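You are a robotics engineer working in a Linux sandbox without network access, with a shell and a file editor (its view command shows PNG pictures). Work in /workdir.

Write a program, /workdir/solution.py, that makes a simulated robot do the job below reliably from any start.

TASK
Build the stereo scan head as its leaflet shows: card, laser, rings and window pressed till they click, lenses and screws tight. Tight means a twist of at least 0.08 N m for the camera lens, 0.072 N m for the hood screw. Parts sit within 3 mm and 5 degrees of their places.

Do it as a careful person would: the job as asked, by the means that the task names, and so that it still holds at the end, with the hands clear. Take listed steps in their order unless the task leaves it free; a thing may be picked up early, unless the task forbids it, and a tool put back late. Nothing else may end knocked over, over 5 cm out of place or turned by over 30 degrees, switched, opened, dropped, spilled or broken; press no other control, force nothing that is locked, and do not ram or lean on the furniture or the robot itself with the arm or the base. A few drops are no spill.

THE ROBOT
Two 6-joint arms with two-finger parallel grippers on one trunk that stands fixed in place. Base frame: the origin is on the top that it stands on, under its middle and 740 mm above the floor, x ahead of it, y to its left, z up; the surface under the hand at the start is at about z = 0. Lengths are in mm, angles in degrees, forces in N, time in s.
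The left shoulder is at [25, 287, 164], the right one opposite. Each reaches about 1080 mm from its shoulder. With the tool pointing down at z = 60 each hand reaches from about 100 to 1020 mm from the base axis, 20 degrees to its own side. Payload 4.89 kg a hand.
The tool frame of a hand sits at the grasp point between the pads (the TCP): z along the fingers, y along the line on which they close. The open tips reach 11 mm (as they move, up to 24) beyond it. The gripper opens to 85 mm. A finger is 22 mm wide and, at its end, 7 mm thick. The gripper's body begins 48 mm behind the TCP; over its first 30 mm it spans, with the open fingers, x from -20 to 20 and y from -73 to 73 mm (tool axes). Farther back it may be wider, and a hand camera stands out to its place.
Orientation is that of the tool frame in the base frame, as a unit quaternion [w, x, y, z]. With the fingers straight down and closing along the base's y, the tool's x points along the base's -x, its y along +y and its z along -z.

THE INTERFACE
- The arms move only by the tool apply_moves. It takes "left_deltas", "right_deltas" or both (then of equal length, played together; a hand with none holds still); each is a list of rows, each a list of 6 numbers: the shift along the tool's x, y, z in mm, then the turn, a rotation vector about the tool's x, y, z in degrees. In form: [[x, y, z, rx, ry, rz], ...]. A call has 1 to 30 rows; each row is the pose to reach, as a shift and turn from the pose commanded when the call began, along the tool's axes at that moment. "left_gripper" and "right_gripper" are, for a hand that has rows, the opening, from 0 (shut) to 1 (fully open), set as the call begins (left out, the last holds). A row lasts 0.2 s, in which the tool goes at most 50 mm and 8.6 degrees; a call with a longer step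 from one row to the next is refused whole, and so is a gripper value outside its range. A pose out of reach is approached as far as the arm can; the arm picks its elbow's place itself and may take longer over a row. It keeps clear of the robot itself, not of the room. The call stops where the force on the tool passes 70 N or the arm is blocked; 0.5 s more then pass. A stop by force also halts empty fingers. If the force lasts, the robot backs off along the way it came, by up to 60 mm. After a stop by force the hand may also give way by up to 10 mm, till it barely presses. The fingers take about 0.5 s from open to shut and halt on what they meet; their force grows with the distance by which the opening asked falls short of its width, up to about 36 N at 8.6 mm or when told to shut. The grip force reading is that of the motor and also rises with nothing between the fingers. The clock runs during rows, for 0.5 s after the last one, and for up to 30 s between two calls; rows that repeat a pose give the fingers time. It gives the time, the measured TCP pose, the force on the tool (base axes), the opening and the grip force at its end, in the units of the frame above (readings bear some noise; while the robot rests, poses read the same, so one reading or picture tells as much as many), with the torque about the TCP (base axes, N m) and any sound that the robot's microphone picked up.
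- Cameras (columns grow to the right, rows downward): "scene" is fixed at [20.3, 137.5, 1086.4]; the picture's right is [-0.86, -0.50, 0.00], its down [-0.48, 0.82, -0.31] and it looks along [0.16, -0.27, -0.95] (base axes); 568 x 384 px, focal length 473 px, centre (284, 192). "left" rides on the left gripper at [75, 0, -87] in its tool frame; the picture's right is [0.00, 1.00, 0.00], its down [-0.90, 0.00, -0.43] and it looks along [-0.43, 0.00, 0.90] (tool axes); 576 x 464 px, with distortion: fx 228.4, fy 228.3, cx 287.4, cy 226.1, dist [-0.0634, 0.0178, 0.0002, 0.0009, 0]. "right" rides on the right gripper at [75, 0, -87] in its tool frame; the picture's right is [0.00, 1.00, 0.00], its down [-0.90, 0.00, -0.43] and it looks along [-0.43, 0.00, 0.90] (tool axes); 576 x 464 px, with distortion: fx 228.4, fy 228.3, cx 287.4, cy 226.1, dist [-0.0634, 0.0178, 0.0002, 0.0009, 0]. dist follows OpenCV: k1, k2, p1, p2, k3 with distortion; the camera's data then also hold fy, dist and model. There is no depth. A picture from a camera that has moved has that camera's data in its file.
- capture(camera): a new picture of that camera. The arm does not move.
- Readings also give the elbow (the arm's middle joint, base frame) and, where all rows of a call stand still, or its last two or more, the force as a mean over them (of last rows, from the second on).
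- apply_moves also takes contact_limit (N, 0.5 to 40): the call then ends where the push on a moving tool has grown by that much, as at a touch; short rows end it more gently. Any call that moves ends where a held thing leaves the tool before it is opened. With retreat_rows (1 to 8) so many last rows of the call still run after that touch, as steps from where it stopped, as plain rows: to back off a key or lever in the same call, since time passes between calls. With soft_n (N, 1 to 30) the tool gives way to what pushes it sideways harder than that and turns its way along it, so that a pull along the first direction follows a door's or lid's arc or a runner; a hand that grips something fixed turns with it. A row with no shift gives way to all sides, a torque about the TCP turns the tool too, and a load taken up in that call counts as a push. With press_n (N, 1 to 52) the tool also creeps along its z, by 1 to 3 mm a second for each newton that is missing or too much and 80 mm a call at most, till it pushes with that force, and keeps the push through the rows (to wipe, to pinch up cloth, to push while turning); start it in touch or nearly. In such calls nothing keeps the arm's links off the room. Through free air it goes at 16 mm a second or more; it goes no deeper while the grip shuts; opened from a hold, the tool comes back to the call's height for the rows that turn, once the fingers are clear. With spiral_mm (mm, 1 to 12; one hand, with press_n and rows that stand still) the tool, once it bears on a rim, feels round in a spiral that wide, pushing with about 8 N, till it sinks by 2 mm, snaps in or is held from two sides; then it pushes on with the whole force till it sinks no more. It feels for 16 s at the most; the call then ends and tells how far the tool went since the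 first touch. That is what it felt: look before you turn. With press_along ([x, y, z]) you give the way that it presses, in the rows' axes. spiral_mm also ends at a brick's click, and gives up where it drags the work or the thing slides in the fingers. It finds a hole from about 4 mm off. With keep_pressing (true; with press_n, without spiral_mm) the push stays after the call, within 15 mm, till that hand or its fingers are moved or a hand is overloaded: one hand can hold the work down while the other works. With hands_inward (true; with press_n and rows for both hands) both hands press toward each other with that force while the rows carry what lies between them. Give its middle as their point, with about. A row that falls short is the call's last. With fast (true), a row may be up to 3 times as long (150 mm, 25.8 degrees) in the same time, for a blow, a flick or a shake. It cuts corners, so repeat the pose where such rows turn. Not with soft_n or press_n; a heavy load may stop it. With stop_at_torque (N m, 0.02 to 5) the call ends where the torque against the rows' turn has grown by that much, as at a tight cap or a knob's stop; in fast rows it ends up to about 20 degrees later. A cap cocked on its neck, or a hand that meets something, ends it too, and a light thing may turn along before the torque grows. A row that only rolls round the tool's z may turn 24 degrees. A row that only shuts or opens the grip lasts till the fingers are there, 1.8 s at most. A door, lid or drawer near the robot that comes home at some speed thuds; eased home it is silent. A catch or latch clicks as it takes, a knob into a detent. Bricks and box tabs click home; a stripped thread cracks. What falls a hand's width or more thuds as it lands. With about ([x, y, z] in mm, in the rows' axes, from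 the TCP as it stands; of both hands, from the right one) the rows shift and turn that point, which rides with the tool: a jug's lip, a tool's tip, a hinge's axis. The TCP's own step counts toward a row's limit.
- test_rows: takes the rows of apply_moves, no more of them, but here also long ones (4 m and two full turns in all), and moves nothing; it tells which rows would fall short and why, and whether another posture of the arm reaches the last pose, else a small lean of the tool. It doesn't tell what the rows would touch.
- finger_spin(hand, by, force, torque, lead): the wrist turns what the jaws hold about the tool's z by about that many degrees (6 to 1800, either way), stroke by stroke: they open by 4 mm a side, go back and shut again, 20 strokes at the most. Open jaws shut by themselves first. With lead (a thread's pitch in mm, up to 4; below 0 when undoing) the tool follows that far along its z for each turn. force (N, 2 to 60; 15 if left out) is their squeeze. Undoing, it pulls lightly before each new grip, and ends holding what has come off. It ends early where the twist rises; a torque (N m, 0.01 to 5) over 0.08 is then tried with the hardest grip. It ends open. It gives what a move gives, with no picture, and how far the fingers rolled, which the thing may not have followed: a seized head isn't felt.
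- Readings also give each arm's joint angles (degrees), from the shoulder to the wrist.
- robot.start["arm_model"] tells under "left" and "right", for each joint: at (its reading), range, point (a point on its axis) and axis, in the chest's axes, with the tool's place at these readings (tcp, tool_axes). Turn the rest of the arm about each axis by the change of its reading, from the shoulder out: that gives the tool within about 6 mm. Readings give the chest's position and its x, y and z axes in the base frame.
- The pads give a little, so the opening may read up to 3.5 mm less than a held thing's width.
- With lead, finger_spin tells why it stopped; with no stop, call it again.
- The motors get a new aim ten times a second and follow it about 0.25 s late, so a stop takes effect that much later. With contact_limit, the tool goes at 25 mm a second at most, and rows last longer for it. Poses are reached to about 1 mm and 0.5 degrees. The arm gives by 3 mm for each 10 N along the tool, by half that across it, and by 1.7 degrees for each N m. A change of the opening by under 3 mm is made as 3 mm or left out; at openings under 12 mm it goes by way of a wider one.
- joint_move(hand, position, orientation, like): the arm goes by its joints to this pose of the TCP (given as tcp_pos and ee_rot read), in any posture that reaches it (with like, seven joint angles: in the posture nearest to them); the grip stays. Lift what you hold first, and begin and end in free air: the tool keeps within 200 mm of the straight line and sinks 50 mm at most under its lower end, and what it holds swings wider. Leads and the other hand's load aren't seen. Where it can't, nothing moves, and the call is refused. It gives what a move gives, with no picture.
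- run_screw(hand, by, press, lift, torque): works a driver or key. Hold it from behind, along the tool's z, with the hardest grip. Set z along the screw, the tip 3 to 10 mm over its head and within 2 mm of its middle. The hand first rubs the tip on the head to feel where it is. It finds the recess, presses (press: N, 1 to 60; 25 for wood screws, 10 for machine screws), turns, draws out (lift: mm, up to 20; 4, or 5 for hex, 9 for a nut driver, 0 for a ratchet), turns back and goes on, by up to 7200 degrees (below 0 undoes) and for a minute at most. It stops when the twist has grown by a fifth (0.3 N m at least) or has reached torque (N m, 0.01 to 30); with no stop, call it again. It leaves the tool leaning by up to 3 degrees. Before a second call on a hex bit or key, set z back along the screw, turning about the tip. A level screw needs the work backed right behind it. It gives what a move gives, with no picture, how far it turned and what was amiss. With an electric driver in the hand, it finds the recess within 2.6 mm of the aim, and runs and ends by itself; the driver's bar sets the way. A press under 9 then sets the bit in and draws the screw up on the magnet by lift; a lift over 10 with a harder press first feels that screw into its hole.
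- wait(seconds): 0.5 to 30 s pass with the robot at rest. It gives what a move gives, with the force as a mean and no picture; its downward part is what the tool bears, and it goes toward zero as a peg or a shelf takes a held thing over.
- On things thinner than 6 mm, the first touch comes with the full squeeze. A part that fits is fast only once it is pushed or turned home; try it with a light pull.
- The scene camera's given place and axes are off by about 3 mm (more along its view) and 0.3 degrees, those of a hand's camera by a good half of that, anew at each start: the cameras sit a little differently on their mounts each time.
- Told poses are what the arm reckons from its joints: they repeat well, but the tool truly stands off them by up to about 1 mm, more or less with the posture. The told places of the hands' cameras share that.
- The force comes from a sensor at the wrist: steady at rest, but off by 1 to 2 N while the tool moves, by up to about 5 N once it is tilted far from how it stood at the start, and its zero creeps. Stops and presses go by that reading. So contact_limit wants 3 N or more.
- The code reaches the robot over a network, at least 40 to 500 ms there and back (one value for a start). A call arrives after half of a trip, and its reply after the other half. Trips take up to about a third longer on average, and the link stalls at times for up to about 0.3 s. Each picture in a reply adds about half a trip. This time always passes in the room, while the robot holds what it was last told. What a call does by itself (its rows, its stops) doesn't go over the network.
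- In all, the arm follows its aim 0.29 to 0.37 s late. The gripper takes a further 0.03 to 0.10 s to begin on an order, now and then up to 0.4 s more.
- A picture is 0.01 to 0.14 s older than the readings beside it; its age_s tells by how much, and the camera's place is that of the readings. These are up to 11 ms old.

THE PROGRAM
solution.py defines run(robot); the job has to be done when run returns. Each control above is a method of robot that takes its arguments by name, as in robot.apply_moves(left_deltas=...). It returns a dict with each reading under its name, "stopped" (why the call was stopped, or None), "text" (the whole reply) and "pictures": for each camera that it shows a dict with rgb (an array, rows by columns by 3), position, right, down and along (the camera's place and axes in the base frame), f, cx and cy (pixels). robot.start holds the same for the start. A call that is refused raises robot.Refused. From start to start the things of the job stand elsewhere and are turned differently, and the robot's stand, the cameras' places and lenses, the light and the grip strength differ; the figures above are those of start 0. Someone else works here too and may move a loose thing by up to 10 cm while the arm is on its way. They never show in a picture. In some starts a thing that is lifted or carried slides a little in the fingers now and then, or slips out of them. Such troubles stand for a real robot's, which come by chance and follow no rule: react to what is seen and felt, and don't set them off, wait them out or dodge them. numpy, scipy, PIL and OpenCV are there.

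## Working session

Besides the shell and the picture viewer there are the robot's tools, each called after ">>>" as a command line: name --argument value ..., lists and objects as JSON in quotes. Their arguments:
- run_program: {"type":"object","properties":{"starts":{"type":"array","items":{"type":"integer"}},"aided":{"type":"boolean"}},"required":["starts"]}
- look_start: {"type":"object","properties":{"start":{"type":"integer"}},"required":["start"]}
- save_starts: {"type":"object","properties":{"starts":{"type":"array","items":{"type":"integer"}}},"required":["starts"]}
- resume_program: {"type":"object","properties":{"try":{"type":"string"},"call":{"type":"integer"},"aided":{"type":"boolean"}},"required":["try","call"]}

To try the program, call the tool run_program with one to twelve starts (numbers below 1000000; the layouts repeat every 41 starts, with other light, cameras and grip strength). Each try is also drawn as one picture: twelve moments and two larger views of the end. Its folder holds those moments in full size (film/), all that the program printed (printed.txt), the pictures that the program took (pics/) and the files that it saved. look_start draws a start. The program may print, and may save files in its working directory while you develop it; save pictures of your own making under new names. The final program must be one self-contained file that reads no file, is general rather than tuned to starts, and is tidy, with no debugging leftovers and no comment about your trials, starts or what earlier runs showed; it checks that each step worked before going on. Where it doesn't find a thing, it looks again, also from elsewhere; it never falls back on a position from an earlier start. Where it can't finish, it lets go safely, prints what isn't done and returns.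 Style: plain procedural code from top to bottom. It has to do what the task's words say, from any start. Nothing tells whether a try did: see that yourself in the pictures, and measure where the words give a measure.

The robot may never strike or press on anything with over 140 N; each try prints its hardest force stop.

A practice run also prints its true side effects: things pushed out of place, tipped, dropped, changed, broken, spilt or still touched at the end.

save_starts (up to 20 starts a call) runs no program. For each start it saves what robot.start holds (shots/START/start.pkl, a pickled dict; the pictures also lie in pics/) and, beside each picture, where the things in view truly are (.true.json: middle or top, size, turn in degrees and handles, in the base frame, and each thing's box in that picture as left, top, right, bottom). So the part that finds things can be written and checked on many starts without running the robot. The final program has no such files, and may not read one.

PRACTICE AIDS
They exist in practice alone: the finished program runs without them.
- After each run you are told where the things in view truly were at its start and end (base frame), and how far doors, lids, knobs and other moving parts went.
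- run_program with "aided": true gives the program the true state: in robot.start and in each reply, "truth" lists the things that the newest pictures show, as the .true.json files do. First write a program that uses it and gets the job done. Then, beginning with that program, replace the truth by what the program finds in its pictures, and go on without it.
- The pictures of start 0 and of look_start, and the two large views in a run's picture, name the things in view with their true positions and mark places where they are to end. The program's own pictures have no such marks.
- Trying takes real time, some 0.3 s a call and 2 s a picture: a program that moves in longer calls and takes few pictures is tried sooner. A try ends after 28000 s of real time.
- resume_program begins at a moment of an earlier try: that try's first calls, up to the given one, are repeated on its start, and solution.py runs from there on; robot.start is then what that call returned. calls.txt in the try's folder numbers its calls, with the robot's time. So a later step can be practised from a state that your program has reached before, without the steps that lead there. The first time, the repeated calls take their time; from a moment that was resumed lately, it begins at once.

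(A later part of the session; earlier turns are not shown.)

```bash
cd /workdir && ls -la . src dev && wc -l src/*.py
```

```text
.:
total 44
drwxr-xr-x  9 agent agent 4096 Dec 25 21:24 .
drwxr-xr-x 22 root  root  4096 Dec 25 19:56 ..
drwxr-xr-x  2 agent agent 4096 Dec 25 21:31 dev
drwxr-xr-x  2 agent agent 4096 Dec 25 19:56 pics
drwxr-xr-x 34 agent agent 4096 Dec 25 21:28 runs
drwxr-xr-x 22 agent agent 4096 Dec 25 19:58 shots
-rw-r--r--  1 agent agent  856 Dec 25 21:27 solution.py
drwxr-xr-x  2 agent agent 4096 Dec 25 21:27 src
drwxr-xr-x  3 agent agent 4096 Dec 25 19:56 start0
drwxr-xr-x  2 agent agent 4096 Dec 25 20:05 v

dev:
total 96
drwxr-xr-x 2 agent agent 4096 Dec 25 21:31 .
drwxr-xr-x 9 agent agent 4096 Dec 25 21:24 ..
-rw-r--r-- 1 agent agent 2416 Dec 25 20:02 base0.py
-rw-r--r-- 1 agent agent 3104 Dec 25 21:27 dbg.py
-rw-r--r-- 1 agent agent  710 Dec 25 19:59 e1.py
-rw-r--r-- 1 agent agent 2174 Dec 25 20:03 e2.py
-rw-r--r-- 1 agent agent 2535 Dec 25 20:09 e3.py
-rwxr-xr-x 1 agent agent  284 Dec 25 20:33 lg
-rw-r--r-- 1 agent agent 2567 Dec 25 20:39 lib.py
-rw-r--r-- 1 agent agent 3127 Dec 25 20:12 m1.py
-rw-r--r-- 1 agent agent 2358 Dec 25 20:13 m2.py
-rw-r--r-- 1 agent agent  606 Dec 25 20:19 m3.py
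-rw-r--r-- 1 agent agent 2291 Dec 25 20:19 m4.py
-rw-r--r-- 1 agent agent  457 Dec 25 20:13 m8.pkl
-rw-r--r-- 1 agent agent  457 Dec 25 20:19 m8b.pkl
-rw-r--r-- 1 agent agent  886 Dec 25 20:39 p1.py
-rw-r--r-- 1 agent agent 1499 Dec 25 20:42 p2.py
-rw-r--r-- 1 agent agent 2042 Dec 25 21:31 p3.py
-rw-r--r-- 1 agent agent  995 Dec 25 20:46 survey0.py
-rw-r--r-- 1 agent agent  627 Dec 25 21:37 t.py
-rw-r--r-- 1 agent agent 1663 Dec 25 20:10 vw.py
-rw-r--r-- 1 agent agent 3871 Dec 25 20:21 x1.py
-rw-r--r-- 1 agent agent 4213 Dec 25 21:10 x2.py

src:
total 84
drwxr-xr-x 2 agent agent  4096 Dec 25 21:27 .
drwxr-xr-x 9 agent agent  4096 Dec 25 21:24 ..
-rw-r--r-- 1 agent agent    19 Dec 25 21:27 a0_note.py
-rw-r--r-- 1 agent agent  6562 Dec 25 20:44 a_geometry.py
-rw-r--r-- 1 agent agent  7437 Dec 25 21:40 b_parts.py
-rw-r--r-- 1 agent agent  9462 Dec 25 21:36 c_vision.py
-rw-r--r-- 1 agent agent 15269 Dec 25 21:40 d_motion.py
-rw-r--r-- 1 agent agent 11118 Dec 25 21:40 e_finding.py
-rw-r--r-- 1 agent agent  2540 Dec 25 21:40 f_clutter.py
-rw-r--r-- 1 agent agent 10477 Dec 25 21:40 g_survey.py
    1 src/a0_note.py
  163 src/a_geometry.py
  134 src/b_parts.py
  177 src/c_vision.py
  327 src/d_motion.py
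  198 src/e_finding.py
   50 src/f_clutter.py
  216 src/g_survey.py
 1266 total
```

```bash
cd /workdir && cat src/a0_note.py src/a_geometry.py src/b_parts.py
```

```text
def note(*a): pass
import itertools

import cv2
import numpy as np
from scipy import ndimage
from scipy.spatial.transform import Rotation

HANDS = ("left", "right")
OTHER = {"left": "right", "right": "left"}
UP = np.array([0.0, 0.0, 1.0])


class Trouble(Exception):
    """A step did not work out."""


# ---------------------------------------------------------------- frames (4 x 4, mm and degrees)

def frame(position=(0, 0, 0), axes=np.eye(3)):
    result = np.eye(4)
    result[:3, :3] = axes
    result[:3, 3] = position
    return result


def shift(x=0.0, y=0.0, z=0.0):
    return frame((x, y, z))


def turn(x=0.0, y=0.0, z=0.0):
    return frame(axes=cv2.Rodrigues(np.radians([x, y, z]))[0])


def twist(six):
    return shift(*six[:3]) @ turn(*six[3:])


def untwist(pose):
    return np.r_[pose[:3, 3], Rotation.from_matrix(pose[:3, :3]).as_rotvec(degrees=True)]


def inverse(pose):
    return frame(-pose[:3, :3].T @ pose[:3, 3], pose[:3, :3].T)


def carry(pose, points):
    return np.asarray(points, float) @ pose[:3, :3].T + pose[:3, 3]


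def unit(vector):
    return vector / np.maximum(np.linalg.norm(vector, axis=-1, keepdims=True), 1e-9)


def heading(vector):
    return np.degrees(np.arctan2(vector[1], vector[0]))


def angle_between(a, b):
    return np.degrees(np.arccos(np.clip(unit(a) @ unit(b), -1, 1)))


def fingers_down(position, yaw):
    """Tool pose that points straight down; the hand camera looks along the heading yaw."""
    return shift(*position) @ turn(z=yaw) @ turn(y=180)


# ---------------------------------------------------------------- shapes

def block(length, width, z0, z1, colour=None, x=0.0, y=0.0, corner=0.5, edged=True):
    """A box standing on the part's x-y plane; edged tells whether its edges show clearly."""
    return {"middle": np.array([x, y, (z0 + z1) / 2]), "half": np.array([length, width, z1 - z0]) / 2,
            "corner": corner, "round": False, "colour": colour, "edged": edged}


def drum(diameter, z0, z1, colour=None, x=0.0, y=0.0, edged=True):
    return dict(block(diameter, diameter, z0, z1, colour, x, y, diameter / 2, edged), round=True)


def distance_to(solid, points):
    """Distance of points (in the solid's part frame) from the solid; below zero inside it."""
    offset = np.abs(points - solid["middle"])
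    if solid["round"]:
        offset = np.stack([np.hypot(offset[..., 0], offset[..., 1]), offset[..., 2]], -1) - solid["half"][1:]
    else:
        offset = offset - solid["half"]
    return np.linalg.norm(np.maximum(offset, 0), axis=-1) + np.minimum(offset.max(-1), 0)


def ray_span(solid, eye, points, shrink=0.15):
    """Where the rays from eye (0) through points (1) enter and leave the solid."""
    start, way, half = eye - solid["middle"], points - eye, solid["half"] - shrink
    way = np.where(np.abs(way) < 1e-9, 1e-9, way)
    a, b = (-half - start) / way, (half - start) / way
    enter, leave = np.minimum(a, b).max(1), np.maximum(a, b).min(1)
    if solid["round"]:
        square = (way[:, :2] ** 2).sum(1)
        nearest = -(way[:, :2] @ start[:2]) / square
        depth = nearest ** 2 - (start[:2] @ start[:2] - half[0] ** 2) / square
        root = np.sqrt(np.maximum(depth, 0))
        enter, leave = np.maximum(enter, nearest - root), np.minimum(leave, nearest + root)
    return enter, leave


def perimeter(solid, spacing):
    """Points round the solid's cross-section, with their outward normals."""
    corner = solid["corner"]
    core = solid["half"][:2] - corner
    count = max(int(np.ceil(corner * np.pi / 2 / spacing)), 3) if solid["round"] else 0
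    points, normals = [], []
    for quarter, signs in enumerate([(1, 1), (-1, 1), (-1, -1), (1, -1)]):
        for angle in (quarter + (np.arange(count) + 0.5) / max(count, 1)) * np.pi / 2:
            normals.append([np.cos(angle), np.sin(angle)])
            points.append(corner * np.array(normals[-1]))
        if not solid["round"]:
            normal = np.round([np.cos((quarter + 1) * np.pi / 2), np.sin((quarter + 1) * np.pi / 2)])
            first = core * signs + corner * normal
            last = 2 * (first @ normal) * normal - first
            steps = max(int(np.linalg.norm(last - first) / spacing), 1)
            for share in (np.arange(steps) + 1) / (steps + 1):
                normals.append(normal)
                points.append(first + share * (last - first))
    return np.array(points) + solid["middle"][:2], np.array(normals)


def outline(solid, eye, spacing):
    """Points on the solid's contour as seen from eye, with tangents and outward normals."""
    z0, z1 = solid["middle"][2] - solid["half"][2], solid["middle"][2] + solid["half"][2]
    flat, side = perimeter(solid, spacing)
    side = np.c_[side, np.zeros(len(side))]
    facing = ((eye[:2] - flat) * side[:, :2]).sum(1) > 0
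    points, tangents, normals = [], [], []
    for z, cap in ((z0, -UP), (z1, UP)):
        on = facing != ((eye[2] - z) * cap[2] > 0)
        points.append(np.c_[flat[on], np.full(on.sum(), z)])
        tangents.append(np.cross(UP, side[on]))
        normals.append(side[on] + cap)
    core = solid["half"][:2] - solid["corner"]
    pivots = solid["middle"][:2] + core * np.array([(1, 1), (-1, 1), (-1, -1), (1, -1)])
    ways = pivots - eye[:2]
    reach = np.linalg.norm(ways, axis=1)
    if facing.any() and reach.min() > solid["corner"]:
        ahead = unit(solid["middle"][:2] - eye[:2])
        angles = np.arctan2(ahead[0] * ways[:, 1] - ahead[1] * ways[:, 0], ways @ ahead)
        steps = max(int((z1 - z0) / spacing), 1)
        heights = z0 + (z1 - z0) * (np.arange(steps) + 1) / (steps + 1)
        for sign in (1, -1):
            graze = sign * angles + np.arcsin(solid["corner"] / reach)
            angle = np.arctan2(ahead[1], ahead[0]) + sign * (graze.max() + np.pi / 2)
            normal = np.array([np.cos(angle), np.sin(angle), 0])
            foot = pivots[graze.argmax()] + solid["corner"] * normal[:2]
            points.append(np.c_[np.tile(foot, (steps, 1)), heights])
            tangents.append(np.tile(UP, (steps, 1)))
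            normals.append(np.tile(normal, (steps, 1)))
    return np.vstack(points), np.vstack(tangents), np.vstack(normals)


def rim(solid, eye, spacing):
    """The edge of the solid's top face (a pocket's mouth, a print), where eye is above it."""
    z = solid["middle"][2] + solid["half"][2]
    flat, side = perimeter(solid, spacing)
    points, side = np.c_[flat, np.full(len(flat), z)], np.c_[side, np.zeros(len(side))]
    on = unit(eye - points)[:, 2] > 0.25
    return points[on], np.cross(UP, side[on]), side[on]


# ---------------------------------------------------------------- the gripper

def tip_reach(opening):
    """How far the finger tips stand beyond the TCP at this opening."""
    return np.sqrt(57.5 ** 2 - (opening / 2 - 5.7) ** 2) - 33.0


def gripper_solids(opening):
    tip, half = tip_reach(opening), opening / 2
    solids = [block(40, 80, -80, -46)]
    for side in (1, -1):
        solids += [block(22, 8, tip - 38, tip, y=side * (half + 4)),
                   block(22, 14, tip - 38, tip - 5, y=side * (half + 7)),
                   block(36, 34 + 0.3 * half, -80, tip - 40, y=side * (0.85 * half + 14))]
    return solids


def gripper_balls(opening):
    """The hand as balls (x, y, z, radius) in its tool frame."""
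    tip, half = tip_reach(opening), opening / 2
    knuckle = np.array([58.0, -62 - 0.27 * opening])
    joint = np.array([half + 20, tip - 48])
    balls = [(0, 0, -150, 40), (0, 0, -122, 40), (0, 0, -72, 26), (0, 24, -82, 24), (0, -24, -82, 24),
             (80, 0, -99, 21), (55, 0, -112, 12), (-45, 0, -112, 21), (-45, 0, -94, 21)]
    for side in (1, -1):
        for x in (-7.5, 0, 7.5):
            balls.append((x, side * (half + 3.7), tip - 3.7, 3.7))
        for x, back in itertools.product((-4.5, 4.5), (12, 22, 32)):
            balls.append((x, side * (half + 7.2), tip - back, 7.2))
        for x in (-8, 8):
            balls += [(x, side * (half + 8), tip - 47, 11), (x, side * (half / 2 + 10), tip / 2 - 58, 11)]
        for share in (0, 0.5, 1):
            y, z = joint + share * (knuckle - joint)
            balls.append((0, side * y, z, 12))
    return np.array(balls, float)


# ---------------------------------------------------------------- the things of the job
# A part's frame has its origin under its middle, and z up as it sits in the finished head.

DECK, LEDGE, HOOD_TOP, BOSS_TOP = 14.0, 6.0, 43.3, 49.2
CAMERA_X, SCREW_X, SINK_AT, LASER_AT, SLOT_Y = 68.0, 104.0, (-22.0, -8.0), (20.0, -4.0), 19.3


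def lying(height, middle, tilt=90.0, spin=0.0):
    return shift(z=height) @ turn(y=tilt) @ turn(z=spin) @ shift(z=-middle)


def toppled(height):
    return shift(z=height) @ turn(x=180)


# solids: the body; marks: holes and prints on top faces; rests: the ways it may lie on the bench, the
# usual one first; key: a colour blob that gives it away (colour, height, radius), or a pair of such
# blobs (and their distance); count: how many the job has.
MODELS = {
    "chassis": {
        "solids": [block(234, 58, 0, LEDGE, "grey", corner=5), block(224, 50, LEDGE, DECK, "grey", edged=False),
                   *[drum(10.5, DECK, 46, "yellow", side * SCREW_X) for side in (1, -1)]],
        "marks": [*[block(29.8, 29.8, 0, DECK, "shade", side * CAMERA_X) for side in (1, -1)],
                  block(25.8, 25.8, 0, DECK, "shade", *SINK_AT), drum(20.8, 0, DECK, "shade", *LASER_AT),
                  block(80.8, 2.3, 0, DECK, "shade", 0, SLOT_Y),
                  *[drum(5, 0, 46, "shade", side * SCREW_X) for side in (1, -1)]],
        "rests": [shift()], "key": ("yellow", 34, 5, 2 * SCREW_X), "body": "grey", "count": 1, "views": (6,)},
    "hood": {
        "solids": [block(234, 58, 0, HOOD_TOP, "light", corner=2),
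                   drum(19.5, HOOD_TOP, BOSS_TOP, None, *LASER_AT, edged=False),
                   *[drum(35, HOOD_TOP, BOSS_TOP, None, side * CAMERA_X, edged=False) for side in (1, -1)]],
        "marks": [*[block(1.9, 24, 0, HOOD_TOP, "shade", -34 + 4.8 * i, -8, 0.1) for i in range(6)],
                  *[drum(5.4, 0, HOOD_TOP, "shade", side * SCREW_X) for side in (1, -1)],
                  *[drum(29.2, 0, BOSS_TOP, "hole", side * CAMERA_X) for side in (1, -1)],
                  drum(14.6, 0, BOSS_TOP, "hole", *LASER_AT)],
        "rests": [shift()], "key": ("hole", 46, 11, 2 * CAMERA_X), "body": None, "count": 1, "views": (6,)},
    "holder": {
        "solids": [block(110, 90, 0, 16, "slate", corner=7)],
        "rests": [shift()], "key": ("slate", 14, 36), "body": "slate", "count": 1, "period": 180},
    "card": {
        "solids": [block(79.5, 1.6, 0, 37.4, "green", corner=0.1), block(25.8, 4, 12.5, 34.5, "metal", 0, -2.8)],
        "rests": [shift(z=4), lying(0.8, 18.7, spin=-90), lying(2.8, 18.7, spin=90)],
        "key": ("green", 26, 18), "body": "green", "count": 1, "sunk": 13, "sure": 0.42, "views": (6, 170)},
    "sink": {
        "solids": [block(25, 25, 0, 34.2, "copper", corner=0.2)],
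        "marks": [block(1.9, 25, 0, 34.2, "shade", 3.83 * (i - 2.5), corner=0.1) for i in range(6)],
        "rests": [shift(), lying(12.5, 17), lying(12.5, 17, spin=90), toppled(34.2)],
        "key": ("copper", 14, 12), "body": "copper", "count": 1, "period": 180},
    "laser": {
        "solids": [drum(19.8, 0, 22, "blue"), drum(20.2, 22, 30, "yellow"), drum(19.8, 30, 38, "blue"),
                   drum(12.2, 38, 41.8, None, edged=False)],
        "rests": [lying(10, 19), shift(), toppled(41.8)], "key": ("blue", 10, 13), "body": "blue", "count": 1, "period": 0},
    "module": {
        "solids": [block(28.6, 28.6, 0, 30.5, "red", corner=2), drum(25.3, 30.5, 35.5, "metal")],
        "rests": [shift(), lying(14.3, 15), toppled(35.5)], "key": ("red", 14, 14), "body": "red", "count": 2, "period": 90},
    "screw": {
        "solids": [drum(5, 0, 22, "steel"), drum(9, 22, 26, "steel")],
        "rests": [lying(3.6, 15, 83), toppled(26)], "key": ("steel", 3.5, 6), "body": "steel", "count": 2, "period": 0},
    "lens": {
        "solids": [drum(16, 0, 5.5, "metal", edged=False), drum(23.5, 5.5, 21.4, "dark"),
                   drum(25.4, 21.4, 23.6, "metal", edged=False), drum(27.2, 23.6, 41, "dark")],
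        "rests": [lying(13.2, 23, 87), shift(), toppled(41)], "key": ("dark", 13, 13), "body": "dark", "count": 2, "period": 0},
    "ring": {
        "solids": [drum(52, 0, 11.8, "dark")],
        "marks": [drum(35.5, 0, 11.8, "open")],
        "rests": [shift(), toppled(11.8)], "key": ("dark", 8, 26), "body": "dark", "count": 2, "period": 0},
    "window": {
        "solids": [drum(26, 0, 15.4, "blue")],
        "marks": [drum(18, 0, 15.4, "shade")],
        "rests": [shift(), lying(13, 7.7), toppled(15.4)], "key": ("blue", 9, 12), "body": "blue", "count": 1, "period": 0},
    "driver": {
        "solids": [drum(5.5, 0, 105, edged=False), drum(25, 105, 128, "copper"), drum(31, 128, 188, "dark"),
                   drum(31, 188, 200, "copper")],
        "rests": [lying(14.5, 155, 86)], "key": ("copper", 14, 10, 78), "body": "dark", "count": 1},
}


def middle_of(model):
    """The middle of the thing's main body, on its own z axis."""
    return UP * np.average([solid["middle"][2] for solid in model["solids"]],
                           weights=[solid["half"].prod() for solid in model["solids"]])


def balls_of(model):
    """A carried thing as balls (x, y, z, radius) in its own frame."""
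    balls = []
    for solid in model["solids"]:
        radius = min(solid["half"].min(), 8.0) if not solid["round"] else min(solid["half"].min(), 14.0)
        room = solid["half"] - radius
        spots = [np.linspace(-r, r, int(np.ceil(2 * r / max(2 * radius, 14))) + 1) for r in room]
        for spot in itertools.product(*spots):
            across = np.hypot(spot[0], spot[1])
            scale = min(1.0, room[0] / across) if solid["round"] and across else 1.0
            balls.append([*(solid["middle"] + np.array(spot) * (scale, scale, 1)), radius])
    return np.array(balls)
```

```bash
cd /workdir && cat src/c_vision.py
```

```text
# ---------------------------------------------------------------- pictures and model fitting

# How the layers of a picture (red, green, blue, coolness) change from the background to each colour.
DARKER, REDDER, COOLER = (-0.33, -0.34, -0.33, 0), (1.0, -1.0, 0.0, 0), (0, 0, 0, 3.0)
TINTS = {"dark": DARKER, "shade": DARKER, "hole": DARKER, "metal": np.negative(DARKER), "open": np.negative(DARKER),
         "steel": COOLER, "light": COOLER, "slate": COOLER, "grey": (-1.3, -0.34, 0.65, 0), "red": REDDER, "copper": REDDER,
         "blue": (-1.0, 0.0, 1.0, 0), "green": (-0.6, 1.0, -0.4, 0), "yellow": (0.5, 0.5, -1.0, 0)}
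mount = {hand: np.eye(4) for hand in HANDS}


def develop(picture, hand, tool, opening):
    """A hand camera's picture, scaled so that the bright bench is neutral and about 1."""
    axes = np.array([picture["right"], picture["down"], picture["along"]], float).T
    shot = {"hand": hand, "tool": tool, "opening": opening, "rgb": picture["rgb"].astype(np.float32),
            "told": frame(picture["position"], Rotation.from_matrix(axes).as_matrix()),
            "focal": np.array([picture["f"], picture.get("fy", picture["f"])]),
            "centre": np.array([picture["cx"], picture["cy"]]), "dist": np.array(picture.get("dist", np.zeros(5)))}
    ground = np.mgrid[0:560:10, -460:300:10, 0:1].reshape(3, -1).T
    pixels = project(shot, ground[in_view(shot, ground)])
    tones = sample(shot["rgb"], pixels[None])[0] if len(pixels) > 150 else shot["rgb"][:250:4, ::4].reshape(-1, 3)
    white = np.median(tones[tones.sum(1) >= np.percentile(tones.sum(1), 60)], axis=0)
    shot["rgb"] = cv2.GaussianBlur(shot["rgb"] / np.maximum(white, 20), (0, 0), 0.6)
    return shot


def layers(shot):
    """Red, green, blue and coolness; the last is blueness whatever the brightness, so it shows no shadows."""
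    if "layers" not in shot:
        rgb = shot["rgb"]
        shot["layers"] = np.dstack([rgb, (rgb[..., 2] - rgb[..., :2].mean(2)) / (rgb.mean(2) + 0.1)])
    return shot["layers"]


def camera(shot):
    return shot["told"] @ mount[shot["hand"]]


def project(shot, points, eye=None):
    """Pixels of base-frame points; those behind the camera or far off its view land outside."""
    local = carry(inverse(camera(shot) if eye is None else eye), points)
    x, y = np.moveaxis(local[..., :2] / np.maximum(local[..., 2:], 1e-3), -1, 0)
    k1, k2, p1, p2, k3 = shot["dist"]
    square = np.minimum(x * x + y * y, 4.0)
    radial = 1 + square * (k1 + square * (k2 + square * k3))
    bent = np.stack([x * radial + 2 * p1 * x * y + p2 * (square + 2 * x * x),
                     y * radial + p1 * (square + 2 * y * y) + 2 * p2 * x * y], -1)
    return np.clip(bent * shot["focal"] + shot["centre"], -1e4, 1e4)


def sample(image, pixels):
    pixels = pixels.astype(np.float32)
    return cv2.remap(image, pixels[..., 0], pixels[..., 1], cv2.INTER_LINEAR, borderMode=cv2.BORDER_REPLICATE)


def in_view(shot, points, screens=(), border=4):
    """Which points are in the picture and not behind the gripper or one of the screens."""
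    pixels = project(shot, points)
    height, width = shot["rgb"].shape[:2]
    seen = (pixels > border).all(1) & (pixels < (width - border, height - border)).all(1)
    eye = camera(shot)[:3, 3]
    for pose, solids in [(shot["tool"], gripper_solids(shot["opening"])), *screens]:
        back = inverse(pose)
        local_eye, local = carry(back, eye), carry(back, points)
        for solid in solids:
            enter, leave = ray_span(solid, local_eye, local, -1.2)
            seen &= ~((enter < leave) & (leave > 0) & (enter < 1.0))
    return seen


def visible_edges(model, pose, shot, screens=(), spacing=2.0):
    """The model's edge points that this picture should show: points, tangents, normals, colours."""
    eye = carry(inverse(pose), camera(shot)[:3, 3])
    found = []
    for kind, solids in ((outline, model["solids"]), (rim, model.get("marks", ()))):
        for solid in solids:
            if not solid["edged"]:
                continue
            points, tangents, normals = kind(solid, eye, spacing)
            keep = np.ones(len(points), bool)
            for other in model["solids"]:
                if other is not solid and len(points):
                    enter, leave = ray_span(other, eye, points, 0.15 if kind is rim else -0.1)
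                    alike = kind is outline and other["colour"] == solid["colour"]
                    keep &= ~((enter < leave) & ((enter < 1) | alike))
            colours = np.tile(TINTS[solid["colour"]], (len(points), 1))
            found.append(np.c_[points, tangents, normals, colours][keep])
    edges = np.vstack(found)
    return edges[in_view(shot, carry(pose, edges[:, :3]), screens)] if len(edges) else edges


def match_edges(shot, pose, edges, reach):
    """For each edge point, the nearby step in its colour: pixel, direction across, strength."""
    at = project(shot, carry(pose, edges[:, :3]))
    along = unit(project(shot, carry(pose, edges[:, :3] + 0.1 * edges[:, 3:6])) - at)
    across = np.c_[-along[:, 1], along[:, 0]]
    outward = project(shot, carry(pose, edges[:, :3] + 0.1 * edges[:, 6:9])) - at
    across *= np.where((across * outward).sum(1) < 0, -1, 1)[:, None]
    steps = np.arange(-reach - 1.5, reach + 1.51, 0.5)
    line = at[:, None] + steps[:, None] * across[:, None]
    colour = sum(sample(layers(shot), line + side * along[:, None]) for side in (-1, 0, 1)) / 3
    level = (colour * edges[:, None, 9:]).sum(2)
    drop, steps = level[:, :-4] - level[:, 4:], steps[2:-2]
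    peak = (drop[:, 1:-1] >= drop[:, :-2]) & (drop[:, 1:-1] >= drop[:, 2:])
    merit = np.where(peak, drop[:, 1:-1], 0) * np.exp(-0.5 * (steps[1:-1] / reach) ** 2)
    best, rows = merit.argmax(1) + 1, np.arange(len(at))
    before, top, after = drop[rows, best - 1], drop[rows, best], drop[rows, best + 1]
    offset = steps[best] + 0.25 * np.clip((after - before) / np.maximum(2 * top - before - after, 1e-6), -1, 1)
    return at + offset[:, None] * across, across, np.where(merit.max(1) > 0, top, 0), offset


def fit(model, pose, shots, slack, pivot=None, reaches=(6, 4, 2.5, 2), screens=(), calibrate=False):
    """Move pose till the model's edges lie on those in the pictures.

    slack: how far it may be off, in the axes of pivot (three shifts, three turns). With
    calibrate the camera's place on its mount is refined too. Returns the pose, the share
    of edge points that were found in place, and how many were in view.
    """
    pivot = shift(*pose[:3, 3]) if pivot is None else pivot
    local, hand = inverse(pivot) @ pose, shots[0]["hand"]
    slack = np.r_[slack, 0.4, [2.0, 2.0, 2.0, 0.25, 0.25, 0.25] if calibrate else np.zeros(6)]
    free = np.flatnonzero(slack)
    change = np.r_[np.zeros(7), untwist(mount[hand])]
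    share = count = 0
    for reach in reaches:
        pose = pivot @ twist(change[:6]) @ local
        matches = []
        for shot in shots:
            edges = visible_edges(model, pose, shot, screens)
            if len(edges):
                matches.append((shot, edges[:, :3], *match_edges(shot, pose, edges, reach)))
        count = sum(len(match[1]) for match in matches)
        if count < 8:
            return pose, 0.0, count
        strength = np.concatenate([match[4] for match in matches])
        trust = np.clip(strength / 0.12 - 0.15, 0, 1)

        def misfit(values):
            moved, parts = pivot @ twist(values[:6]) @ local, []
            for shot, points, pixels, across, _, _ in matches:
                eye = shot["told"] @ twist(values[7:]) if calibrate else None
                parts.append(((project(shot, carry(moved, points), eye) - pixels) * across).sum(1))
            return np.concatenate(parts) + values[6]

        error = misfit(change)
        slopes = np.array([misfit(change + 0.01 * np.eye(13)[i]) - error for i in free]).T / 0.01
        step = np.zeros(len(free))
        for scale in (reach / 2, reach / 3, reach / 5, reach / 5):
            weight = trust / (1 + ((error + slopes @ step) / scale) ** 2) ** 2
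            normal = slopes.T @ (slopes * weight[:, None]) + np.diag(slack[free] ** -2.0)
            step = -np.linalg.solve(normal, slopes.T @ (weight * error) + change[free] / slack[free] ** 2)
        change[free] += step
        share = float(np.mean(trust * (np.abs(error + slopes @ step) < 1.0)))
        if calibrate:
            mount[hand] = twist(change[7:])
    return pivot @ twist(change[:6]) @ local, share, count


def rays(shot, pixels):
    """Directions (camera axes, z = 1) of these pixels."""
    (fx, fy), (cx, cy) = shot["focal"], shot["centre"]
    matrix = np.array([[fx, 0, cx], [0, fy, cy], [0, 0, 1]])
    flat = cv2.undistortPoints(np.float32(pixels).reshape(-1, 1, 2), matrix, shot["dist"])[:, 0]
    return np.c_[flat, np.ones(len(flat))]


def unhidden(shot):
    """The picture's pixels that neither the hand nor its load covers (1, else 0)."""
    if "unhidden" not in shot:
        height, width = shot["rgb"].shape[:2]
        pixels = np.mgrid[1.5:height:4, 1.5:width:4][::-1].reshape(2, -1).T
        seen = in_view(shot, carry(camera(shot), 400 * rays(shot, pixels)), shot.get("load", ()), border=0)
        seen = cv2.resize(cv2.erode(np.float32(seen.reshape(height // 4, -1)), np.ones((3, 3))), (width, height))
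        seen[340:] = 0
        shot["unhidden"] = cv2.copyMakeBorder(seen[2:-2, 2:-2], 2, 2, 2, 2, cv2.BORDER_CONSTANT)
    return shot["unhidden"]
```

```bash
cd /workdir && cat src/d_motion.py
```

```text
# ---------------------------------------------------------------- what the program knows

now = {}                                    # the latest readings
heard = []                                  # the sounds so far
aim = {}                                    # the pose last commanded for each tool
held = {hand: None for hand in HANDS}       # the thing in each hand
things = []                                 # kind, pose and state: "loose", "held" (with grasp) or "fitted" (with seat)
bench = {"fixtures": [], "points": None, "clutter": None, "mirages": []}
chance = np.random.default_rng(0)


def take_in(reply):
    now.update(reply)
    heard.extend(line for line in reply["text"].splitlines() if line.startswith("heard"))
    return reply


def standing(*but):
    """The things that are on the bench or in the head, but for these."""
    return [thing for thing in things if thing["state"] != "held" and not any(thing is other for other in but)]


def forget(thing):
    things[:] = [other for other in things if other is not thing]
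    for hand in HANDS:
        if held[hand] is thing:
            held[hand] = None


def tool(hand):
    w, x, y, z = now[hand + "_ee_rot"]
    return frame(now[hand + "_tcp_pos"], Rotation.from_quat([x, y, z, w]).as_matrix())


def joints(hand):
    return np.delete(np.array(now[hand + "_joint angles"], float), 2)


def opening(hand):
    return float(now[hand + "_width"])


def pose_of(thing):
    for hand in HANDS:
        if held[hand] is thing:
            return tool(hand) @ thing["grasp"]
    return thing["pose"]


# ---------------------------------------------------------------- the arms
# The left arm is the mirror image of the right one, so the formulas are those of the right.

MIRROR = {"left": np.diag([1.0, -1.0, 1.0, 1.0]), "right": np.eye(4)}
SHOULDER = np.array([60.0, -420.0, 164.0])
UPPER_ARM, FOREARM, SIDESTEP, WRIST, HAND = 425.0, 392.0, 134.0, 100.0, 242.0
JOINT_LOW = np.array([-166, -90, 8, -60, 14, -170])
JOINT_HIGH = np.array([166, 108, 160, 268, 166, 170])
PARKS = np.array([[-35, -15, 85, 70, 90, 0], [-150, 0, 50, 50, 90, 0], [-90, 0, 50, 50, 90, 0]], float)
TALLEST_PART = 48.0
TRUNK = [drum(100, 0, 56), block(180, 56, 56, 112, x=-18), block(44, 44, 112, 1500)]


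def solve_arm(hand, pose):
    """Joint angles that put the tool at pose (elbow up), or None."""
    pose = MIRROR[hand] @ pose @ MIRROR[hand]
    across, along = pose[:3, 0], pose[:3, 2]
    wrist = pose[:3, 3] - HAND * along - SHOULDER
    radius = np.hypot(wrist[0], wrist[1])
    if radius < SIDESTEP + 20:
        return None
    pan = np.arctan2(wrist[1], wrist[0]) - np.arcsin(SIDESTEP / radius)
    out, side = np.array([np.cos(pan), np.sin(pan), 0]), np.array([-np.sin(pan), np.cos(pan), 0])
    pitch = np.arctan2(-along @ out, -along[2])
    link = np.cos(pitch) * out - np.sin(pitch) * UP
    ahead, high = (wrist - WRIST * link) @ out, (wrist - WRIST * link)[2]
    bend = (ahead ** 2 + high ** 2 - UPPER_ARM ** 2 - FOREARM ** 2) / (2 * UPPER_ARM * FOREARM)
    if abs(bend) > 1:
        return None
    elbow = np.arccos(bend)
    lift = np.arctan2(ahead, high) - np.arctan2(FOREARM * np.sin(elbow), UPPER_ARM + FOREARM * bend)
    roll = np.arctan2(across @ np.cross(link, along), -across @ link)
    angles = np.degrees([pan, lift, elbow, lift + elbow - pitch, np.arccos(np.clip(along @ side, -1, 1)), roll])
    return angles if (angles > JOINT_LOW).all() and (angles < JOINT_HIGH).all() else None


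def place_arm(hand, postures):
    """For each row of joint angles: the tool's pose, and the arm's links as balls."""
    pan, lift, elbow, nod, swing, roll = np.radians(np.atleast_2d(postures)).T[..., None]
    out = np.hstack([np.cos(pan), np.sin(pan), 0 * pan])
    side = np.cross(UP, out)
    upper = UPPER_ARM * (np.sin(lift) * out + np.cos(lift) * UP)
    lower = FOREARM * (np.sin(lift + elbow) * out + np.cos(lift + elbow) * UP)
    pitch = lift + elbow - nod
    link = np.cos(pitch) * out - np.sin(pitch) * UP
    along = np.cos(swing) * side - np.sin(swing) * (np.sin(pitch) * out + np.cos(pitch) * UP)
    across = np.sin(roll) * np.cross(link, along) - np.cos(roll) * link
    first = SHOULDER + upper + lower
    last = first + SIDESTEP * side + WRIST * link
    poses = np.tile(np.eye(4), (len(out), 1, 1))
    poses[:, :3] = np.stack([across, np.cross(along, across), along, last + HAND * along], -1)
    balls = [(SHOULDER + 0 * out - down * UP, 72) for down in (0, 60, 120)]
    balls += [(SHOULDER + step * side, 64) for step in (70, 115, 152)]
    balls += [(SHOULDER + 138 * side + share * upper, 54) for share in np.linspace(0.14, 0.86, 7)]
    balls += [(SHOULDER + step * side + upper, 66) for step in (10, 75, 145)]
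    balls += [(SHOULDER + 7 * side + upper + share * lower, 48) for share in np.linspace(0.15, 0.88, 7)]
    balls += [(first + step * side, 46) for step in (-12, 35, 85)]
    balls += [(last + step * link, 46) for step in (-115, -70, -35)]
    balls += [(last + step * along, 44) for step in (-20, 20, 60)]
    centres = np.stack([centre for centre, _ in balls], 1) @ MIRROR[hand][:3, :3]
    return MIRROR[hand] @ poses @ MIRROR[hand], centres, np.array([radius for _, radius in balls], float)


def arm_balls(hand, postures, width, load=None):
    """Centres and radii of the links, the hand and its load, and the number of link balls."""
    poses, centres, radii = place_arm(hand, postures)
    local = gripper_balls(width)
    if load is not None:
        extra = balls_of(MODELS[load["kind"]])
        local = np.vstack([local, np.c_[carry(load["grasp"], extra[:, :3]), extra[:, 3]]])
    riding = np.einsum("nij,kj->nki", poses[:, :3, :3], local[:, :3]) + poses[:, None, :3, 3]
    return np.concatenate([centres, riding], 1), np.r_[radii, local[:, 3]], len(radii)


def gaps(centres, radii, others, other_radii):
    """Least distance between two sets of balls, for each posture."""
    square = ((centres ** 2).sum(-1)[..., None] + (others ** 2).sum(-1)[..., None, :]
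              - 2 * centres @ np.swapaxes(others, -1, -2))
    return (np.sqrt(np.maximum(square, 0)) - radii[:, None] - other_radii).min((-1, -2))


def clearance(hand, postures, width=None, load="held", skip=(), partner="present", floor=0.0):
    """Free space (mm) round the arm in each posture, less the margin that its links need."""
    load = held[hand] if isinstance(load, str) else load
    centres, radii, links = arm_balls(hand, postures, opening(hand) if width is None else width, load)
    padded = radii + np.where(np.arange(len(radii)) < links, 6, np.clip(radii - 8, 0, 4))
    free = [(centres[:, 3:, 2] - padded[3:] - np.where(radii[3:] < 8, floor or -25, floor)).min(1),
            gaps(centres[:, links - 3:], radii[links - 3:], centres[:, :16], radii[:16]) - 12,
            gaps(centres[:, links:], radii[links:], centres[:, 16:links - 6], radii[16:links - 6]) - 8]
    if partner is not None:
        other = OTHER[hand]
        posture = joints(other) if isinstance(partner, str) else partner
        theirs, their_radii, _ = arm_balls(other, posture, opening(other), held[other])
        free.append(gaps(centres, padded, theirs[0], their_radii) - 12)
    obstacles = [(thing["pose"], MODELS[thing["kind"]]["solids"], 0) for thing in standing(*skip)]
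    obstacles += [(np.eye(4), TRUNK, 4), *[(pose, solids, 4) for pose, solids in bench["fixtures"]]]
    for pose, solids, margin in obstacles:
        local = carry(inverse(pose), centres[:, 3:])
        free += [(distance_to(solid, local) - padded[3:]).min(1) - margin for solid in solids]
    if bench["clutter"] is not None:
        free.append((clutter_distance(centres[:, 3:]) - padded[3:]).min(1))
    return np.min(free, axis=0)


def room(hand, poses, width, load=None, skip=()):
    """The least clearance of the hand in these poses, the other arm aside; -inf out of reach."""
    postures = [solve_arm(hand, pose) for pose in poses]
    if any(posture is None for posture in postures):
        return -np.inf
    return clearance(hand, np.array(postures), width, load, skip, None).min()


def between(start, end, step=3.0):
    return np.linspace(start, end, int(np.abs(end - start).max() / step) + 2)


def plan(hand, goal):
    """Postures from the present one to goal that keep clear of everything, or None."""
    start = joints(hand)
    ends = clearance(hand, np.array([start, goal]), floor=TALLEST_PART)

    def passable(a, b):
        path = between(a, b, 1.5)
        far = [np.abs(path - end).max(1) for end in (start, goal)]
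        need = np.minimum(14, np.minimum(*[min(free, 14) - 1.5 + 0.7 * f for free, f in zip(ends, far)]))
        return all((clearance(hand, path[i::4], floor=TALLEST_PART) >= need[i::4]).all()
                   for i in (2, 0, 1, 3) if len(path) > i)

    if passable(start, goal):
        return [start, goal]
    trees = [[[start]], [[goal]]]
    poses = place_arm(hand, np.array([start, goal]))[0]
    raised = [solve_arm(hand, shift(z=rise) @ pose) for rise in (50, 110, 200) for pose in poses]
    for attempt in range(260):
        if attempt < len(raised):
            via = raised[attempt]
        else:
            via = start + chance.uniform() * (goal - start)
            via += chance.normal(size=6) * (25, 18, 25, 20, 12, 50) * chance.uniform(0.3, 1.5)
            via = np.clip(via - (0, 8, 8, 16, 0, 0), JOINT_LOW, JOINT_HIGH)
        if via is None or clearance(hand, via, floor=TALLEST_PART)[0] < 14:
            continue
        reached = []
        for tree in trees:
            nearest = sorted(tree, key=lambda branch: np.abs(branch[-1] - via).sum())[:3]
            branch = next((branch for branch in nearest if passable(branch[-1], via)), None)
            if branch is not None:
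                tree.append(branch + [via])
                reached.append(tree[-1])
        if len(reached) == 2:
            route = reached[0] + reached[1][-2::-1]
            for i in range(len(route) - 2, 0, -1):
                if passable(route[i - 1], route[i + 1]):
                    del route[i]
            return route
    return None


# ---------------------------------------------------------------- moving

PLAY = np.array([0.45, 0.45, 0.45, 0.25, 0.25, 0.25])   # how far a tool may rest from its aim


def play(robot, hand, poses, **options):
    """Run the tool through these poses, one row each. Returns the last reply."""
    while poses:
        rows = [untwist(inverse(aim[hand]) @ pose) for pose in poses[:30]]
        wide = [i for i, row in enumerate(rows) if np.linalg.norm(row[3:]) > 150]
        rows = rows[:wide[0]] if wide else rows
        reply = take_in(robot.apply_moves(**{hand + "_deltas": np.round(rows, 3).tolist()}, **options))
        aim[hand], poses = poses[len(rows) - 1], poses[len(rows):]
        error = untwist(inverse(aim[hand]) @ tool(hand))
        aim[hand] = aim[hand] @ twist(error - np.clip(error, -PLAY, PLAY))
        check_load(hand)
        if reply["stopped"] or np.linalg.norm(error[:3]) > 15:
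            break
    return reply


def check_load(hand):
    """Notice when the thing has slipped out of the fingers."""
    thing = held[hand]
    if thing is not None and opening(hand) < max(0.6 * thing["width"] - 1, 1.0):
        thing.update(pose=pose_of(thing), state="loose", astray=True)
        held[hand] = None
        raise Trouble(f"the {thing['kind']} slipped out of the {hand} hand")


def straight(start, end, speed):
    """Poses along the straight line from start to end, at speed (mm/s) or a little less."""
    change = untwist(inverse(start) @ end)
    count = int(max(np.linalg.norm(change[:3]) / (0.2 * speed), np.linalg.norm(change[3:]) / 8)) + 1
    return [start @ twist(change * (i + 1) / count) for i in range(count)]


def glide(robot, hand, goal, speed=120, **options):
    return play(robot, hand, straight(aim[hand], goal, speed), **options)


def arrived(hand, goal):
    error = untwist(inverse(goal) @ tool(hand))
    return np.linalg.norm(error[:3]) < 8 and np.linalg.norm(error[3:]) < 2


def follow(robot, hand, route, last):
    """Go through the postures of a route, easing in and out, and end at the pose last."""
    dense = np.vstack([between(a, b, 0.5) for a, b in zip(route, route[1:])])
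    poses = place_arm(hand, dense)[0]
    turned = Rotation.from_matrix(np.swapaxes(poses[:-1, :3, :3], 1, 2) @ poses[1:, :3, :3]).magnitude()
    effort = np.maximum.reduce([np.linalg.norm(np.diff(poses[:, :3, 3], axis=0), axis=1) / 40,
                                np.degrees(turned) / 7.2, np.abs(np.diff(dense, axis=0)).max(1) / 10])
    done = np.r_[0, np.cumsum(effort)]
    pace = np.ones(int(np.ceil(done[-1])) + 2)
    pace[[0, -1]] = 0.4
    marks = np.cumsum(pace)[:-1] / pace.sum() * done[-1]
    stops = np.array([np.interp(marks, done, column) for column in dense.T]).T
    play(robot, hand, [*place_arm(hand, stops)[0], last])


def travel(robot, hand, goal, alone=True):
    """Take the tool to the pose goal by a free way; the other arm steps aside if it must."""
    posture = solve_arm(hand, goal)
    if posture is None:
        raise Trouble(f"the {hand} hand cannot reach a pose")
    for _ in range(3):
        if alone:
            give_way(robot, OTHER[hand], [posture])
        route = plan(hand, posture)
        if route is None and alone:
            park(robot, OTHER[hand], PARKS[1])
            route = plan(hand, posture)
        if route is None:
            break
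        follow(robot, hand, route, goal)
        if arrived(hand, goal):
            return
        aim[hand] = tool(hand)
        glide(robot, hand, shift(z=30) @ aim[hand])
    raise Trouble(f"the {hand} hand finds no free way")


def park(robot, hand, posture=PARKS[0]):
    if np.abs(joints(hand) - posture).max() < 3:
        return
    route = plan(hand, posture)
    if route is None:
        raise Trouble(f"the {hand} hand finds no way aside")
    follow(robot, hand, route, place_arm(hand, posture)[0][0])


def room_left(hand, posture, postures):
    """How far this arm, in posture, stays from the other one in its postures."""
    mine, radii, _ = arm_balls(hand, posture, 85)
    theirs, their_radii, _ = arm_balls(OTHER[hand], np.array(postures), 85)
    return gaps(theirs, their_radii, mine[0], radii).min()


def give_way(robot, hand, postures):
    """Park this arm if it stands where the other one, in these postures, has to be."""
    way = np.vstack([between(joints(OTHER[hand]), postures[0], 8), postures])
    if room_left(hand, joints(hand), way) < 50:
        room = [min(room_left(hand, posture, way), 50) for posture in PARKS]
        park(robot, hand, PARKS[int(np.argmax(room))])


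def set_grip(robot, hand, width):
    """Open or shut the fingers to width (mm) and wait till they are there."""
    return play(robot, hand, [aim[hand]], **{hand + "_gripper": float(np.clip(width / 85, 0, 1))})


def snap(robot, hand):
    """A new picture from this hand's camera, with what it holds and where the arms are."""
    shot = develop(robot.capture(camera=hand)["pictures"][hand], hand, tool(hand), opening(hand))
    shot["load"] = [(pose_of(held[hand]), MODELS[held[hand]["kind"]]["solids"])] if held[hand] else []
    shot["arms"] = [arm_balls(side, joints(side), opening(side))[:2] for side in HANDS]
    return shot
```

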